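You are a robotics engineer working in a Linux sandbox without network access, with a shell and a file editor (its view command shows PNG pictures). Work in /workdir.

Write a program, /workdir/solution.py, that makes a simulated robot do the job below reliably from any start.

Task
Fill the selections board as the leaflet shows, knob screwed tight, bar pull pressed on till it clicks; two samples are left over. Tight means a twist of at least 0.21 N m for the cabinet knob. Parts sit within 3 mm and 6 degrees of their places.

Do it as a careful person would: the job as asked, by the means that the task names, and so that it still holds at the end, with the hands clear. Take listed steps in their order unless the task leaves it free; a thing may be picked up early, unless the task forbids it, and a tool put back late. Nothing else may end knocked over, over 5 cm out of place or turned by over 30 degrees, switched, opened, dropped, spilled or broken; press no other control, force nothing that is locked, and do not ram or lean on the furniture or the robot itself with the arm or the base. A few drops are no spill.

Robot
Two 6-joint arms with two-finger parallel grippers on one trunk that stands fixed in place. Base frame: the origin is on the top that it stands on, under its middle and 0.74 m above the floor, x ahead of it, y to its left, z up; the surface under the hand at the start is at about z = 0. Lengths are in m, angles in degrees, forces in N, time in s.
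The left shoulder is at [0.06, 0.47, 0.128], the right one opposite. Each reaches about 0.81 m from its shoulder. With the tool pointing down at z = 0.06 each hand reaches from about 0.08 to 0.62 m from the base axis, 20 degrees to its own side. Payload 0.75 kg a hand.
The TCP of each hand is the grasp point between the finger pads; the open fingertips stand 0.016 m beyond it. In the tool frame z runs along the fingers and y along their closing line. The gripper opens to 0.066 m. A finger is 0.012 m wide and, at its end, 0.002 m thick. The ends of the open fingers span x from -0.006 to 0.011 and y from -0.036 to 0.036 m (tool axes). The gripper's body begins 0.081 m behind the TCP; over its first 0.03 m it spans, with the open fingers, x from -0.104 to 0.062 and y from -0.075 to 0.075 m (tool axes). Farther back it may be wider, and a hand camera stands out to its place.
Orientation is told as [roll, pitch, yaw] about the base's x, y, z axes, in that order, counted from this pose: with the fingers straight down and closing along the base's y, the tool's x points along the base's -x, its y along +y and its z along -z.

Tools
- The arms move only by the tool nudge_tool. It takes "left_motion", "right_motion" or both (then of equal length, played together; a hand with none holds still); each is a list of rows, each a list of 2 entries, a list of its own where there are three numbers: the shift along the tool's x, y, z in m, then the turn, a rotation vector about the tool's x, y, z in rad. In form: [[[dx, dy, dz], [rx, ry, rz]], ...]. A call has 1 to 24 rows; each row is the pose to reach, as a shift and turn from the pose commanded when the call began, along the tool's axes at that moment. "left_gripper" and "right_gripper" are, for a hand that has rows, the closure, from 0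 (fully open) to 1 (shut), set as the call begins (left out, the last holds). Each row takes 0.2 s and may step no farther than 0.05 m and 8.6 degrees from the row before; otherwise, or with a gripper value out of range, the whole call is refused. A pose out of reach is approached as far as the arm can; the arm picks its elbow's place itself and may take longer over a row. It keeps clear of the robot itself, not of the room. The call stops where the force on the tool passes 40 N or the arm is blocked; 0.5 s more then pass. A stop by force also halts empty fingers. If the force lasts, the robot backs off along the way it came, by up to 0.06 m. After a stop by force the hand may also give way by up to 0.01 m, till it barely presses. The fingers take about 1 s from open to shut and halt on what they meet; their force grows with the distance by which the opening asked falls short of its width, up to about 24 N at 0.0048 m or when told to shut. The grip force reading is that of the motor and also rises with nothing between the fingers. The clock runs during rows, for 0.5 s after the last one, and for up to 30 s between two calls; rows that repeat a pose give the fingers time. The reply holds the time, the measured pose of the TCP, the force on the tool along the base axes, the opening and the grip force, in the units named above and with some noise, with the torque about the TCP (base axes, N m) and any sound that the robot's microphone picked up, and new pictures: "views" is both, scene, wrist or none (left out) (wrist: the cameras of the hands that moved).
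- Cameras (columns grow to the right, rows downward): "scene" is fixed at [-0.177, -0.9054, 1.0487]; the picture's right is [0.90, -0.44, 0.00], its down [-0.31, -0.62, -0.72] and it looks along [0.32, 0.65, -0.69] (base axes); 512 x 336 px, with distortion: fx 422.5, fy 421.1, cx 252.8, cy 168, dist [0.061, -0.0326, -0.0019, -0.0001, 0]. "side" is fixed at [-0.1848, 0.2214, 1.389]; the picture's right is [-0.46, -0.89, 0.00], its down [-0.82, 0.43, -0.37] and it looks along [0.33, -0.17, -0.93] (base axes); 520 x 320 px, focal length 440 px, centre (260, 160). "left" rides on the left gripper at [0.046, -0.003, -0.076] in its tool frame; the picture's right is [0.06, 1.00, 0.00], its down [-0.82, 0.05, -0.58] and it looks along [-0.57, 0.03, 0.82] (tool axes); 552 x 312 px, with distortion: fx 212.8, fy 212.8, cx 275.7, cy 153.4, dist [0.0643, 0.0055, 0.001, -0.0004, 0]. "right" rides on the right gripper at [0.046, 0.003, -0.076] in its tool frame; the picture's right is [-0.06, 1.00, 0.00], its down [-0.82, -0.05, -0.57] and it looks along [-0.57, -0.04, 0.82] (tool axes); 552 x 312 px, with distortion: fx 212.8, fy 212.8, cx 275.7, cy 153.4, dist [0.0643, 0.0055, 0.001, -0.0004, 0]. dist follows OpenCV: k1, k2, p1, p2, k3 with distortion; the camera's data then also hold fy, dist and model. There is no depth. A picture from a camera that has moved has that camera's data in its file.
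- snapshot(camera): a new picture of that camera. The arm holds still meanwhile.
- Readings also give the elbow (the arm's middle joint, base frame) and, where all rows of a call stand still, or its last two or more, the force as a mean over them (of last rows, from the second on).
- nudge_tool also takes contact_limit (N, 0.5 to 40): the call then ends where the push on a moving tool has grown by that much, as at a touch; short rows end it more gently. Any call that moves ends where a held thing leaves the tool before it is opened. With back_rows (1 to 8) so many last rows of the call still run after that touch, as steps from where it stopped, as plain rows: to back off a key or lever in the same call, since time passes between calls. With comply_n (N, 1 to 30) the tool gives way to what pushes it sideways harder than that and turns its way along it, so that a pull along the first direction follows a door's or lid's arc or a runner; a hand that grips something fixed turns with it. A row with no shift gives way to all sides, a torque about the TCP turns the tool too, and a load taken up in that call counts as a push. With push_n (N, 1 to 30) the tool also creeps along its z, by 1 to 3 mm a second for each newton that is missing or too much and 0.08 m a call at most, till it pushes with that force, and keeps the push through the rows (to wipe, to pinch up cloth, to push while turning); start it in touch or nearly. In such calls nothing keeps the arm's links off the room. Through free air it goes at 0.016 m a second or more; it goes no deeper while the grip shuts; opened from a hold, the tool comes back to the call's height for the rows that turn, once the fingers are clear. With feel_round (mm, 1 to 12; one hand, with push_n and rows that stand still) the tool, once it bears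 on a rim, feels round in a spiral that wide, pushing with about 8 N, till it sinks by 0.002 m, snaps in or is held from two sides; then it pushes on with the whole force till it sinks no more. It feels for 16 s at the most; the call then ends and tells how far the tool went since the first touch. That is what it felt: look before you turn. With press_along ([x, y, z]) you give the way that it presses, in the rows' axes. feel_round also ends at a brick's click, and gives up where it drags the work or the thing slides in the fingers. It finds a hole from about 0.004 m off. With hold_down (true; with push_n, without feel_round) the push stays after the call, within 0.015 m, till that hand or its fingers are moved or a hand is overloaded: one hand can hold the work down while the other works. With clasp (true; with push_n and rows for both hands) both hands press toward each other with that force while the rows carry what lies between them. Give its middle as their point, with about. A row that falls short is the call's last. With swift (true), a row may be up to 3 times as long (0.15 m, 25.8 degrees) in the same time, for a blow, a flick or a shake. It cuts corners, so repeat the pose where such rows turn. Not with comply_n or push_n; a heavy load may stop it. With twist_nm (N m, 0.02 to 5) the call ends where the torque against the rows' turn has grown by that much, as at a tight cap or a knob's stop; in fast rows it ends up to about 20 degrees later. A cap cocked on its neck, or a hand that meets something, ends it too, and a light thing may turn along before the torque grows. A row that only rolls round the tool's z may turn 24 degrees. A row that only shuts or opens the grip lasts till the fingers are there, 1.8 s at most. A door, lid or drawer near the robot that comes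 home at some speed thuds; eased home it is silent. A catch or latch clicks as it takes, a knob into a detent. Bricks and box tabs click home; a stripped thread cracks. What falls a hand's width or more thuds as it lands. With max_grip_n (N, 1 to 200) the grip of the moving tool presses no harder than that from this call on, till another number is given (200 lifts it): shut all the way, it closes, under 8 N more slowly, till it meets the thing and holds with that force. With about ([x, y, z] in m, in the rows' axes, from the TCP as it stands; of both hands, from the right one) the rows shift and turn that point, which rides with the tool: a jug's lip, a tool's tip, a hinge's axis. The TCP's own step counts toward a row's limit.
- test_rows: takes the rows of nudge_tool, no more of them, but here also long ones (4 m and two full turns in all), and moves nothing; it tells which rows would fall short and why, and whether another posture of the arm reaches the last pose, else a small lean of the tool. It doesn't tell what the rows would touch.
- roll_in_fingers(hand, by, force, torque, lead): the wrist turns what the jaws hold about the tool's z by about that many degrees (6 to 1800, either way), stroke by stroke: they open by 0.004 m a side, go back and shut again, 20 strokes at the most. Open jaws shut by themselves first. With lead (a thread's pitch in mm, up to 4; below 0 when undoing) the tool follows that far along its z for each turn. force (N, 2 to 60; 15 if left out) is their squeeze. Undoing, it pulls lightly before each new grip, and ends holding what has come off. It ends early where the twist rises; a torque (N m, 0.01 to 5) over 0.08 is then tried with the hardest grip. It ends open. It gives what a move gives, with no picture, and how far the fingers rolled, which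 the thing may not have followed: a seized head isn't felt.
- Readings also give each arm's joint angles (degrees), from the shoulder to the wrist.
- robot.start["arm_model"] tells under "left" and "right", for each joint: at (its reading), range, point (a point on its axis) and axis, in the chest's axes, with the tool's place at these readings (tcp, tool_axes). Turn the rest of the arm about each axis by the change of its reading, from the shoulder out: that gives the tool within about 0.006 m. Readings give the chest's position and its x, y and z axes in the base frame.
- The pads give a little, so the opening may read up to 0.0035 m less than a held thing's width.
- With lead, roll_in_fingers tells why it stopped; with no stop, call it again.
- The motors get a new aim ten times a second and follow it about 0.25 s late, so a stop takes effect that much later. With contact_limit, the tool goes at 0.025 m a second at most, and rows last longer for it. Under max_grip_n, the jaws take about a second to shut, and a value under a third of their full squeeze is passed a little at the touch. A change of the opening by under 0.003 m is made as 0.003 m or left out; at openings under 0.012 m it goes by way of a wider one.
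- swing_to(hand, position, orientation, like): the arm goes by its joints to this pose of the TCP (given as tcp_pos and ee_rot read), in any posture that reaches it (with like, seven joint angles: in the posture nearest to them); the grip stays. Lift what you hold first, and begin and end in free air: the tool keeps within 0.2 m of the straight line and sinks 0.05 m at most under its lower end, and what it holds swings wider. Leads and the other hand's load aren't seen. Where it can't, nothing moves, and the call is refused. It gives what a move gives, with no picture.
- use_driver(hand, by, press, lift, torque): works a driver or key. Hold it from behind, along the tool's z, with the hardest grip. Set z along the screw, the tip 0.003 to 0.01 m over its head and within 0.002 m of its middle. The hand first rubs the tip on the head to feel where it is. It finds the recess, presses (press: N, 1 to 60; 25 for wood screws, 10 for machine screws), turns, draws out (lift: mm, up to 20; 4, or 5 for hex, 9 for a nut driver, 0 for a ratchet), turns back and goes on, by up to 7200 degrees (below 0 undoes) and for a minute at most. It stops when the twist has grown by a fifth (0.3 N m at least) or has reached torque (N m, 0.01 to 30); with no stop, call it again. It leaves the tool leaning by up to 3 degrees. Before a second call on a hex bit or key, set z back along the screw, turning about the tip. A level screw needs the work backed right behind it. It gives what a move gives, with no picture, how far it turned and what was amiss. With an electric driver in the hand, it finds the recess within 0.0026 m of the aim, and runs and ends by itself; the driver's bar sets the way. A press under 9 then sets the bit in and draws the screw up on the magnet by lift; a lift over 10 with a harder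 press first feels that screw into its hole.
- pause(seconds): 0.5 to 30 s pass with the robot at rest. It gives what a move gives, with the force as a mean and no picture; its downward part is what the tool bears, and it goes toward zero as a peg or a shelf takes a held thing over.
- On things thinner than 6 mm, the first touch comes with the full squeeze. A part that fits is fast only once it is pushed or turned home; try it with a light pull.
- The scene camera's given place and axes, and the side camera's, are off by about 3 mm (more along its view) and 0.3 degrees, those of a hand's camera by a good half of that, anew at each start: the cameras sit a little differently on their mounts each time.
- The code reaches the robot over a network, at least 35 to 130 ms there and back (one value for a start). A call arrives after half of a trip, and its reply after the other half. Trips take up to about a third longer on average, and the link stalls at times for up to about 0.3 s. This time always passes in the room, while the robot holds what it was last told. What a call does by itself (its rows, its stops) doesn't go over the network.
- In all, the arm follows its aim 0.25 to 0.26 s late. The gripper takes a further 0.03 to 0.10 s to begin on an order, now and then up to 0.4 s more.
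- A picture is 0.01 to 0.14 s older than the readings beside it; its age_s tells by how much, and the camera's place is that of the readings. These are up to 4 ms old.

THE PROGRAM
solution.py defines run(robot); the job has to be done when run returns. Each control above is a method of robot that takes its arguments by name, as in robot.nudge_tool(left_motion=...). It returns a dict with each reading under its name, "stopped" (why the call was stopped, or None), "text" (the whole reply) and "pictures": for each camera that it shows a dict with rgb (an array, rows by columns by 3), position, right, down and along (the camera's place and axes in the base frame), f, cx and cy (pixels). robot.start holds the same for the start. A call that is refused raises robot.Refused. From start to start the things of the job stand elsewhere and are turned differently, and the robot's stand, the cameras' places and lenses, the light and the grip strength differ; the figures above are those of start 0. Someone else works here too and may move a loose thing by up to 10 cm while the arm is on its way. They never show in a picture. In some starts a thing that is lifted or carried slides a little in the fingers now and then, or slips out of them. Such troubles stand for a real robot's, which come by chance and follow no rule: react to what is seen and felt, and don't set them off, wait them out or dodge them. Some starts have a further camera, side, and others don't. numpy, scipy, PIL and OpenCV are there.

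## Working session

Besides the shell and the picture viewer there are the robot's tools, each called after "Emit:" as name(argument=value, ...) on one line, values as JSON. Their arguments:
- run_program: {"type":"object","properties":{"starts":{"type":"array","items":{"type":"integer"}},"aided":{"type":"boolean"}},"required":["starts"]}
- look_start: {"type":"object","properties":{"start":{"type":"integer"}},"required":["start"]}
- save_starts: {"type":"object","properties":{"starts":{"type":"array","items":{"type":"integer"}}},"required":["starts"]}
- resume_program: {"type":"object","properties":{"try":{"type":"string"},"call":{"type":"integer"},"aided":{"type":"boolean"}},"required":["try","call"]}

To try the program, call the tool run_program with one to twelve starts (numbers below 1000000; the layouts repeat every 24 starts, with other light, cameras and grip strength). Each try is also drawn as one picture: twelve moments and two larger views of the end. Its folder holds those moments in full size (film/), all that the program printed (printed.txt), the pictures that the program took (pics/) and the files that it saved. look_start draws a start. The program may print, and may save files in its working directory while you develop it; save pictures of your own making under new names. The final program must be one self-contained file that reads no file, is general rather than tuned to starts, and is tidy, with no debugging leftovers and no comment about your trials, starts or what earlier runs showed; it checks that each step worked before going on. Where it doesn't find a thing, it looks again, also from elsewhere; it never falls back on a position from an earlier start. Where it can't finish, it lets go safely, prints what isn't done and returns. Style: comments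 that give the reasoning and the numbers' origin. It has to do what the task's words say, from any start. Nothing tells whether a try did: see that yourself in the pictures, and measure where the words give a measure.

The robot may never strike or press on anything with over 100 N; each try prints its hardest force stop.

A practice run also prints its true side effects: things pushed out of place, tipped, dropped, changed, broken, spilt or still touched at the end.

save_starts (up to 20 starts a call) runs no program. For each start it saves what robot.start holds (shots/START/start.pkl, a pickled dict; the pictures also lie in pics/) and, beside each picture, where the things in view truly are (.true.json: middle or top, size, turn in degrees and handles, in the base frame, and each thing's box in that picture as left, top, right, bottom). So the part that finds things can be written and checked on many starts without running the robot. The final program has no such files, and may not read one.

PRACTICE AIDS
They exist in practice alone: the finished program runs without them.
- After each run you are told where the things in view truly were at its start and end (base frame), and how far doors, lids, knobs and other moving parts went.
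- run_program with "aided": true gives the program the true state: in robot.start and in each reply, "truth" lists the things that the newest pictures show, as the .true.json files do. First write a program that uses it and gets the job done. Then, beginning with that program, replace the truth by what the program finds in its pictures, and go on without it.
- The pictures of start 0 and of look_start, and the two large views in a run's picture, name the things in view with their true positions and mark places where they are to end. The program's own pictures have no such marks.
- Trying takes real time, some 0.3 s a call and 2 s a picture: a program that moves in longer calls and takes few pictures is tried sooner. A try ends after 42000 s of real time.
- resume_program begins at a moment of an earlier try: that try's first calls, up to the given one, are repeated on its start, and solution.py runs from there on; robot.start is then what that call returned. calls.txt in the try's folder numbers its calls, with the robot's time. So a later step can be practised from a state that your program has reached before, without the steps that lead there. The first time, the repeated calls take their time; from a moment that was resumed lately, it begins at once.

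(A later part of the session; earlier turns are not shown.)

```bash
cd /workdir && ls src dev tmp && wc -l src/*.py && cat dev/mk.sh && cat src/10_geometry.py
```

```text
dev:
ba.py
ba2.py
brd.py
cam.py
common.py
e1.py
e2.py
e3.py
e4.py
e5.py
em.py
kin.py
lib0.py
lib1.py
load.py
mk.sh
mont.py
trk.py
x0.py
x1.py
x2.py
x3.py

src:
10_geometry.py
20_camera.py
25_fingers.py
30_board.py
40_parts.py
45_search.py
48_scene.py
50_hand.py

tmp:
V.pkl
V2.pkl
a.png
b.png
col.pkl
door.png
f.py
l.py
l2.py
l3.py
m_left_0.png
m_left_1.png
m_right_0.png
m_right_1.png
m_scene_0.png
m_scene_1.png
m_side_0.png
m_side_1.png
s.py
t.py
top.png
trk_005_start0.pkl
trk_006_start1.pkl
trk_006_start2.pkl
v.py
  137 src/10_geometry.py
  144 src/20_camera.py
   54 src/25_fingers.py
  146 src/30_board.py
  251 src/40_parts.py
  119 src/45_search.py
  106 src/48_scene.py
  234 src/50_hand.py
 1191 total
#!/bin/bash
cd /workdir; cat src/[0-8]*.py "$@" > solution.py
import cv2
import numpy as np
from scipy.spatial.transform import Rotation

MM = 0.001
DEG = np.pi / 180
UP = np.array([0.0, 0.0, 1.0])
TOOL_DOWN = np.diag([-1.0, 1.0, -1.0])  # the tool's axes at roll = pitch = yaw = 0


# --------------------------------------------------------------------------------------
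# Geometry. A pose is a 4 x 4 matrix; most helpers also take stacks of them.
# --------------------------------------------------------------------------------------
def pose(position=(0, 0, 0), rotation=np.eye(3)):
    position, rotation = np.asarray(position, float), np.asarray(rotation, float)
    out = np.zeros(np.broadcast_shapes(position.shape[:-1], rotation.shape[:-2]) + (4, 4))
    out[..., :3, :3], out[..., :3, 3], out[..., 3, 3] = rotation, position, 1
    return out


def inverse(T):
    back = np.swapaxes(T[..., :3, :3], -1, -2)
    return pose(-(back @ T[..., :3, 3:])[..., 0], back)


def apply(T, points):
    return points @ np.swapaxes(T[..., :3, :3], -1, -2) + T[..., None, :3, 3]


def turn(axis, angle):
    """Rotation about axis 0, 1 or 2."""
    c, s = np.cos(angle), np.sin(angle)
    i, j = (axis + 1) % 3, (axis + 2) % 3
    out = np.zeros(np.shape(angle) + (3, 3))
    out[..., axis, axis] = 1
    out[..., i, i], out[..., i, j], out[..., j, i], out[..., j, j] = c, -s, s, c
    return out


def rotation_of(vector):
    return Rotation.from_rotvec(vector).as_matrix()


def vector_of(rotation):
    return Rotation.from_matrix(rotation).as_rotvec()


def moved(T, step, pivot=None):
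    """T shifted by step[:3] and turned by step[3:] about pivot, all in the outer frame."""
    step = np.asarray(step, float)
    pivot = T[:3, 3] if pivot is None else pivot
    spin = rotation_of(step[..., 3:])
    return pose(pivot + spin @ (T[:3, 3] - pivot) + step[..., :3], spin @ T[:3, :3])


def shifted(T, shift):
    return pose(T[:3, 3] + shift, T[:3, :3])


def difference(A, B):
    """The step for which moved(B, step) is A."""
    spin = A[..., :3, :3] @ np.swapaxes(B[..., :3, :3], -1, -2)
    return np.concatenate([A[..., :3, 3] - B[..., :3, 3], vector_of(spin)], axis=-1)


def flat_pose(x, y, z, yaw):
    return pose(np.stack(np.broadcast_arrays(x, y, z), axis=-1), turn(2, yaw))


def yaw_of(T):
    return np.arctan2(T[1, 0], T[0, 0])


def tool_axes(yaw, lean=0.0):
    """Fingers down, yawed, then leaning toward the side that the hand's camera looks to."""
    return turn(2, yaw) @ turn(1, -lean) @ TOOL_DOWN


def wrap(angle, period=2 * np.pi):
    return (angle + period / 2) % period - period / 2


def unit(v):
    return v / (np.linalg.norm(v, axis=-1, keepdims=True) + 1e-12)


class Chain:
    """Closed-form kinematics of one arm: turret, two links in a plane, spherical wrist."""

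    MOVING = [0, 1, 3, 4, 5, 6]  # the third of the seven listed joints is a dummy

    def __init__(self, start, side):
        model = start["arm_model"][side]
        points = np.array(model["point"])
        upper = points[3] - points[1]
        self.mirror = np.sign(model["axis"][0][2])
        self.shoulder = points[1] + start["chest position"]
        self.upper = np.linalg.norm(upper)
        self.fore = np.linalg.norm(points[5] - points[3])
        self.hand = np.linalg.norm(model["tcp"] - points[5])
        self.limits = np.array(model["range"])[self.MOVING] * DEG
        # The elbow stands a little ahead of the line that the shoulder's reading tells.
        outward = turn(2, self.mirror * model["at"][0] * DEG)[:, 0]
        self.bend = np.arctan2(upper @ outward, upper[2]) - model["at"][1] * DEG

    def forward(self, q):
        q = np.moveaxis(np.asarray(q, float), -1, 0)
        turret = turn(2, self.mirror * q[0])
        upper = turret @ turn(1, q[1] + self.bend)
        fore = turret @ turn(1, q[1] + q[2])
        tool = fore @ turn(2, self.mirror * q[3]) @ turn(1, q[4]) @ turn(2, self.mirror * q[5])
        return pose(self.shoulder + self.upper * upper[..., 2] + self.fore * fore[..., 2]
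                    + self.hand * tool[..., 2], tool)

    def joints(self, T):
        """Joint angles with the elbow up and the wrist bent down; NaN where out of reach."""
        wrist = T[..., :3, 3] - self.hand * T[..., :3, 2] - self.shoulder
        out, up = np.hypot(wrist[..., 0], wrist[..., 1]), wrist[..., 2]
        azimuth = np.arctan2(wrist[..., 1], wrist[..., 0])
        cosine = (out**2 + up**2 - self.upper**2 - self.fore**2) / (2 * self.upper * self.fore)
        elbow = np.arccos(np.where(abs(cosine) <= 1, cosine, np.nan))
        lift = np.arctan2(out, up) - np.arctan2(self.fore * np.sin(elbow),
                                                self.upper + self.fore * np.cos(elbow))
        rest = turn(1, -lift - elbow) @ turn(2, -azimuth) @ T[..., :3, :3]
        return np.stack([self.mirror * azimuth, lift - self.bend, elbow + self.bend,
                         self.mirror * np.arctan2(rest[..., 1, 2], rest[..., 0, 2]),
                         np.arccos(np.clip(rest[..., 2, 2], -1, 1)),
                         self.mirror * np.arctan2(rest[..., 2, 1], -rest[..., 2, 0])], axis=-1)

    def margin(self, q):
        """How far the joints are from their limits, a straight elbow and a straight wrist."""
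        low, high = self.limits.T.copy()
        low[2], low[4] = self.bend + 8 * DEG, 15 * DEG
        low[3], high[3] = -100 * DEG, 100 * DEG
        return np.nan_to_num(np.minimum(q - low, high - q).min(axis=-1), nan=-1.0)
```

```bash
cd /workdir && cat src/20_camera.py src/25_fingers.py src/30_board.py
```

```text
# --------------------------------------------------------------------------------------
# Pictures, and fitting the edges of a known shape to them
# --------------------------------------------------------------------------------------
def sample(image, uv):
    """Bilinear look-up at pixel positions of shape (rows, columns, 2)."""
    uv = np.clip(uv, -1e4, 1e4).astype(np.float32)
    return cv2.remap(image, uv[..., 0], uv[..., 1], cv2.INTER_LINEAR,
                     borderMode=cv2.BORDER_REPLICATE)


class View:
    """One picture with its lens, the camera's pose and the pixels that the fingers hide."""

    def __init__(self, picture):
        self.rgb = np.asarray(picture["rgb"])
        axes = np.array([picture["right"], picture["down"], picture["along"]], float).T
        self.read = pose(picture["position"], Rotation.from_matrix(axes).as_matrix())
        self.pose = self.read
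        self.focal = np.array([picture["f"], picture.get("fy", picture["f"])], float)
        self.centre = np.array([picture["cx"], picture["cy"]], float)
        self.dist = np.array(picture.get("dist", np.zeros(5)), float)
        self.hidden = np.zeros(self.rgb.shape[:2], np.uint8)

    def logs(self):
        """Log brightness, warmth (red over blue) and greenness: shade changes only the first."""
        r, g, b = np.moveaxis(np.log(self.rgb.astype(np.float32) + 6), -1, 0)
        return np.dstack([(r + g + b) / 3, r - b, g - (r + b) / 2])

    def pixels(self, local):
        """Pixel positions of points in the camera's frame."""
        xy = np.clip(local[..., :2] / np.maximum(local[..., 2:], 1e-4), -2.5, 2.5)
        x, y = xy[..., 0], xy[..., 1]
        k1, k2, p1, p2, k3 = self.dist
        r = x * x + y * y
        gain = 1 + r * (k1 + r * (k2 + r * k3))
        return self.centre + self.focal * np.stack(
            [x * gain + 2 * p1 * x * y + p2 * (r + 2 * x * x),
             y * gain + 2 * p2 * x * y + p1 * (r + 2 * y * y)], axis=-1)

    def project(self, points):
        return self.pixels((points - self.pose[:3, 3]) @ self.pose[:3, :3])

    def clear(self, uv, border=3):
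        """Which pixel positions are in the picture and not behind a finger."""
        rows, columns = self.hidden.shape
        u, v = uv[..., 0], uv[..., 1]
        inside = (u > border) & (u < columns - 1 - border) & (v > border) & (v < rows - 1 - border)
        return inside & (self.hidden[np.clip(v, 0, rows - 1).astype(int),
                                     np.clip(u, 0, columns - 1).astype(int)] == 0)

    def normals(self, T, edges):
        """Pixels of the edges of a body at T in the camera's frame, and their normals."""
        local = apply(T, edges.points)
        uv = self.pixels(local)
        along = self.pixels(local + 0.1 * MM * edges.tangents @ T[:3, :3].T) - uv
        across = self.pixels(local + 0.1 * MM * edges.outward @ T[:3, :3].T) - uv
        normal = unit(along[:, ::-1] * [1, -1])
        return uv, normal * np.sign((normal * across).sum(axis=1, keepdims=True))


class Edges:
    """Points on a body's edges, each with the edge's direction, a side and a label."""

    def __init__(self, points, tangents, outward, labels=0):
        self.points = np.asarray(points, float)
        self.tangents = np.broadcast_to(tangents, self.points.shape)
        self.outward = np.broadcast_to(outward, self.points.shape)
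        self.labels = np.broadcast_to(labels, len(self.points))

    def __len__(self):
        return len(self.points)

    def __getitem__(self, keep):
        return Edges(self.points[keep], self.tangents[keep], self.outward[keep], self.labels[keep])

    @staticmethod
    def joined(parts):
        return Edges(*(np.concatenate([getattr(part, name) for part in parts])
                       for name in ("points", "tangents", "outward", "labels")))


def rectangle(length, width):
    return np.array([[-1, -1], [1, -1], [1, 1], [-1, 1]]) * [length / 2, width / 2]


def regular(across, corners):
    """A regular polygon, anticlockwise, with one flat facing x."""
    angles = (np.arange(corners) + 0.5) * 2 * np.pi / corners
    return across / 2 / np.cos(np.pi / corners) * np.c_[np.cos(angles), np.sin(angles)]


def rim(polygon, z, spacing, side=1, label=0):
    """Edges round a level polygon; side -1 makes them face inward."""
    parts = []
    for a, b in zip(polygon, np.roll(polygon, -1, axis=0)):
        length = np.linalg.norm(b - a)
        count = max(1, int(length / spacing))
        tangent = np.r_[(b - a) / length, 0]
        along = (np.arange(count) + 0.5) / count * length
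        parts.append(Edges(np.r_[a, z] + along[:, None] * tangent, tangent,
                           side * np.cross(tangent, UP), label))
    return Edges.joined(parts)


def profiles(image, uv, normal, reach):
    """The image across each edge point, every quarter pixel, averaged along the edge."""
    steps = np.arange(-reach - 0.75, reach + 0.76, 0.25)
    line = uv[:, None] + steps[None, :, None] * normal[:, None]
    along = (normal[:, ::-1] * [1, -1])[:, None]
    values = sum(sample(image, line + k * along) for k in (-1, 0, 1)) / 3
    return steps[3:-3], values[:, 6:] - values[:, :-6]


def nearest_peak(steps, strength, reach):
    """Offset and height of the best peak in each row, near ones preferred."""
    middle = strength[:, 1:-1]
    peak = (middle >= strength[:, :-2]) & (middle > strength[:, 2:])
    best = np.argmax(np.where(peak, middle * np.exp(-0.6 * (steps[1:-1] / reach) ** 2), -9), axis=1)
    rows = np.arange(len(best))
    a, b, c = (strength[rows, best + k] for k in range(3))
    fraction = np.clip(0.5 * (a - c) / np.minimum(a - 2 * b + c, -1e-9), -1, 1)
    return steps[best + 1] + 0.25 * fraction, np.where(peak[rows, best], b, 0)


def slopes(function, size):
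    """Value and Jacobian at zero of a function that takes a stack of steps."""
    values = function(np.vstack([np.zeros(size), 1e-6 * np.eye(size)]))
    return values[0], (values[1:] - values[0]).T / 1e-6


def evolve(score, spread, rounds, first=3000, later=600):
    """Population search for the step with the best score(steps, round)."""
    random = np.random.default_rng(0)
    steps = random.normal(size=(first, len(spread))) * spread
    steps[0] = 0
    for number in range(rounds):
        prior = 0.003 * ((steps / spread) ** 2).sum(axis=1)
        elite = steps[np.argsort(prior - score(steps, number))[:40]]
        a, b, c = elite[random.integers(len(elite), size=(3, later))]
        noise = random.normal(size=a.shape) * spread * 0.05 * 0.8**number
        steps = np.vstack([elite, a + 0.45 * (b - c) + noise])
    return elite[0]


# --------------------------------------------------------------------------------------
# The fingers as their own camera sees them
# --------------------------------------------------------------------------------------
OPEN = 66 * MM
TIP = 16 * MM  # how far the fingertips stand beyond the TCP

# One finger's outline in the tool's frame, y counted from its pad: a point on the outer
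# ridge, the near and the far corner of the tip, and a point on the far inner edge.
FINGER = np.array([[15.9, 21, -23.4], [8.9, 0.1, 16.2], [-1.3, -0.1, 15.9], [-20.9, 5.45, -38.4]]) * MM


def finger_outlines(width):
    return [(FINGER + [0, width / 2, 0]) * [1, side, 1] for side in (-1, 1)]


def finger_mask(view, mount, width):
    """The pixels hidden by the fingers and by the round feet that they stand on."""
    mask = np.zeros(view.rgb.shape[:2], np.uint8)
    for side, outline in zip((-1, 1), finger_outlines(width)):
        ridge, near, far, inner = view.pixels(apply(inverse(mount), outline))
        foot = view.pixels(apply(inverse(mount), np.array(
            [[24 * MM, side * (width / 2 + y), -41.5 * MM] for y in (8 * MM, 20 * MM)])))
        down = far + 3 * (inner - far)
        for corners in ([near + 5 * (ridge - near), near, far, down],
                        [foot[0] + 20 * (foot[1] - foot[0]), foot[0], down]):
            polygon = np.array(corners + [down + [side * 2000, 0]])
            cv2.fillPoly(mask, [np.round(polygon).astype(np.int32)], 1)
    return cv2.dilate(mask, np.ones((5, 5), np.uint8))


def fit_fingers(view, mount, width):
    """The camera's mount shifted so that the fingers' outlines fit, and the share that does."""
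    parts = []
    for side, (ridge, near, far, inner) in zip((-1, 1), finger_outlines(width)):
        for a, b, outward, count in ((near, ridge, [1, 0, 1], 30), (near, far, [0, -side, 0], 8),
                                     (far, inner, [0, -side, 0], 30)):
            along = np.linspace(0.15, 0.85, count)[:, None]
            parts.append(Edges(a + along * (b - a), unit(b - a), outward))
    edges = Edges.joined(parts)
    bright = np.sqrt(view.rgb.astype(np.float32).mean(axis=2))
    for reach in (12, 8, 4, 2, 2):
        uv, normal = view.normals(inverse(mount), edges)
        offset, height = nearest_peak(*profiles(bright, uv, normal, reach), reach)
        found = uv + offset[:, None] * normal
        for number in range(4):
            miss, jacobian = slopes(lambda steps: ((view.pixels(
                (edges.points - mount[:3, 3] - steps[:, None]) @ mount[:3, :3]) - found)
                * normal).sum(axis=-1), 3)
            weight = np.clip(height, 0, 2) / (1 + (miss / (reach * 0.5**number)) ** 2) + 1e-6
            mount = shifted(mount, -np.linalg.solve(jacobian.T @ (jacobian * weight[:, None]),
                                                    jacobian.T @ (weight * miss)))
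    return mount, np.mean((abs(miss) < 0.5) & (height > 0.5))


# --------------------------------------------------------------------------------------
# The board. Its frame has the origin on the table under its middle, x toward the leaflet
# and y to the left. The figures were measured by triangulation from hand-camera pictures.
# --------------------------------------------------------------------------------------
BOARD_SIZE = (219 * MM, 348.6 * MM)
BOARD_TOP, RECESS_FLOOR = 18 * MM, 12 * MM
DOOR_MIDDLE, DOOR_SIZE, DOOR_TOP = np.array([40, -103]) * MM, (113.7 * MM, 115.6 * MM), 30 * MM
STUD, STUD_FOOT, STUD_TOP = np.array([40, -95]) * MM, 24.5 * MM, 45 * MM
PINS, PIN_TOP = np.array([40, -146]) * MM, 39.5 * MM  # midway between the two pins
LABELS = np.array([[-28, 100], [-28, 0], [-28, -103], [-99.1, 100], [-99.1, -72]]) * MM
LABEL_SHAPE = rectangle(11.4 * MM, 56.3 * MM)

# Which sample goes into which recess, in the order of the leaflet's steps 2 to 5.
RECESSES = {
    "oak": ((40, 135), rectangle(111 * MM, 46.9 * MM)),
    "walnut": ((40, 68), rectangle(111 * MM, 46.9 * MM)),
    "marble": ((72, 0), rectangle(45.9 * MM, 45.9 * MM)),
    "granite": ((8, 0), rectangle(45.9 * MM, 45.9 * MM)),
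    "teal": ((-68, 135), regular(42.8 * MM, 6)),
    "orange": ((-68, 68), regular(42.8 * MM, 6)),
    "green": ((-68, -12), regular(38.7 * MM, 28)),
    "blue": ((-68, -72), regular(38.7 * MM, 28)),
    "yellow": ((-68, -132), regular(38.7 * MM, 28)),
}
RECESS_RIMS = {name: np.array(at) * MM + shape for name, (at, shape) in RECESSES.items()}
DOOR_RIM = DOOR_MIDDLE + rectangle(*DOOR_SIZE)
DOOR_PANEL = STUD + rectangle(49.8 * MM, 39.8 * MM)

# Every edge faces its brighter side. The label tells recesses (their number), outlines
# that show only against what lies behind them (-2) and the rest (-1).
BOARD_EDGES = Edges.joined(
    [rim(shape, BOARD_TOP, 4 * MM, 1, number) for number, shape in enumerate(RECESS_RIMS.values())]
    + [rim(at + LABEL_SHAPE, BOARD_TOP, 4 * MM, -1, -1) for at in LABELS]
    + [rim(DOOR_PANEL, DOOR_TOP, 4 * MM, 1, -1), rim(DOOR_RIM, DOOR_TOP, 5 * MM, -1, -2),
       rim(rectangle(*BOARD_SIZE), BOARD_TOP, 7 * MM, 1, -2)])


def board_edges(eye, blockers):
    """The edges that can be seen from eye, past these (body, pose) pairs; all in the board's frame."""
    edges = BOARD_EDGES
    points, sight = edges.points, eye - edges.points
    low = points[:, 2] < DOOR_TOP - MM
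    facing = (sight * edges.outward).sum(axis=1) * np.where(low, 1, -1) > 0
    crossing = points + sight * ((DOOR_TOP - points[:, 2]) / sight[:, 2])[:, None]
    hidden = low & (abs(crossing[:, :2] - DOOR_MIDDLE) < np.add(DOOR_SIZE, 3 * MM) / 2).all(1)
    for body, T in blockers:
        local = apply(inverse(T), np.vstack([eye, points]))
        hidden |= body.pierced(local[1:], local[0], False, 2 * MM)
    return edges[~(hidden | facing & (edges.labels == -2))]


def fit_board(view, camera, spread, pivot, blockers=()):
    """The camera's pose in the board's frame that lays the board's edges on the picture.

    The search begins at camera, which may be off by spread (shift, and turn about pivot).
    Returns the pose, its information matrix and the share of the edge points found."""
    edges = board_edges(camera[:3, 3], blockers)
    bright = view.logs()[..., 0].copy()
    uv, normal = view.normals(inverse(camera), edges)
    seen = view.clear(uv)
    if seen.sum() < 25:
        return camera, None, 0.0
    every = 1 + seen.sum() // 200
    points, normal = edges.points[seen][::every], normal[seen][::every]
    doubt = view.focal[0] * max(spread[3:].max(), spread[0] / np.linalg.norm(camera[:3, 3] - pivot))
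    blurs = [blur for blur in (5, 5, 4, 3, 3, 2, 2, 1.5, 1.5, 1, 1) if blur < 1.5 + doubt / 2]
    gradients = {}
    for blur in set(blurs):
        smooth = cv2.GaussianBlur(bright, (0, 0), blur)
        free = cv2.dilate(view.hidden, np.ones((int(2 * blur) + 1,) * 2, np.uint8)) == 0
        gradients[blur] = np.dstack([cv2.Sobel(smooth, cv2.CV_32F, 1 - k, k, scale=blur / 8) * free
                                     for k in (0, 1)])

    def score(steps, number):
        uv = view.pixels(apply(inverse(moved(camera, steps, pivot)), points))
        rise = (sample(gradients[blurs[number]], uv) * normal).sum(axis=-1)
        return np.tanh(rise / 0.05).mean(axis=1)

    def misses(cameras):
        return ((view.pixels(apply(inverse(cameras), points)) - found) * normal).sum(axis=-1)

    step = evolve(score, spread, len(blurs), *((6000, 1200) if spread[3] > DEG else (1000, 300)))
    for reach in (3, 2, 2, 2):
        uv, normal = view.normals(inverse(moved(camera, step, pivot)), edges)
        seen = view.clear(uv)
        if seen.sum() < 25:
            return camera, None, 0.0
        points, uv, normal = edges.points[seen], uv[seen], normal[seen]
        offset, height = nearest_peak(*profiles(bright, uv, normal, reach), reach)
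        found = uv + offset[:, None] * normal
        trust = np.clip(height / 0.12, 0, 1) * (height > 0.03)
        for _ in range(3):
            miss, jacobian = slopes(lambda steps: misses(moved(camera, step + steps, pivot)), 6)
            weight = trust / (1 + (miss / (0.2 * reach)) ** 2)
            step = step - np.linalg.solve(jacobian.T @ (jacobian * weight[:, None]) + np.diag(spread**-2),
                                          jacobian.T @ (weight * miss) + step / spread**2)
    camera = moved(camera, step, pivot)
    miss, jacobian = slopes(lambda steps: misses(moved(camera, steps)), 6)
    # Neighbouring edge points err together, hence 0.5 px where a single one gives 0.2 px.
    information = jacobian.T @ (jacobian * weight[:, None]) / 0.5**2 + 100 * np.eye(6)
    return camera, information, np.mean((abs(miss) < 0.7) & (trust > 0.2))


def board_template(pixel):
    """Brightness and warmth of the board from above, against those of the table."""
    half = int(0.23 / pixel)
    image = np.zeros((2 * half + 1, 2 * half + 1, 2), np.float32)

    def paint(polygon, value):
        cv2.fillPoly(image, [np.round((polygon[:, ::-1] / pixel + half) * 16).astype(np.int32)],
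                     value, shift=4)

    paint(rectangle(*BOARD_SIZE), (-0.35, -0.4))
    for shape in RECESS_RIMS.values():
        paint(shape, (-0.55, -0.4))
    for shape in [DOOR_RIM] + [at + LABEL_SHAPE for at in LABELS]:
        paint(shape, (0.1, -0.15))
    return image


def locate_board(view):
    """A first guess of the board's pose: correlate its plan with the picture laid flat."""
    pixel = 4 * MM
    xs, ys = np.arange(-0.1, 0.7, pixel), np.arange(-0.48, 0.48, pixel)
    uv = view.project(np.stack(np.broadcast_arrays(xs[:, None], ys, BOARD_TOP), axis=-1))
    seen = view.clear(uv).astype(np.float32)[..., None]

    def band(image, weight):
        def mean(blur):
            total = cv2.GaussianBlur(weight, (0, 0), blur)[..., None] + 1e-3
            return cv2.GaussianBlur(image * weight, (0, 0), blur) / total
        return np.clip((mean(1.2) - mean(7)) * np.float32([1, 2]), -0.3, 0.3) * weight

    flat = band(sample(view.logs(), uv)[..., :2], seen)
    plan = board_template(pixel)
    plan = band(plan, np.ones_like(plan[..., :1]))
    half, best = len(plan) // 2, (-np.inf, None)
    for yaw in range(-40, 41, 4):
        spin = cv2.getRotationMatrix2D((half, half), yaw, 1)
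        match = cv2.matchTemplate(flat, cv2.warpAffine(plan, spin, plan.shape[:2]), cv2.TM_CCORR)
        row, column = np.unravel_index(match.argmax(), match.shape)
        if match.max() > best[0]:
            best = match.max(), flat_pose(xs[row + half], ys[column + half], 0, yaw * DEG)
    return best[1]
```

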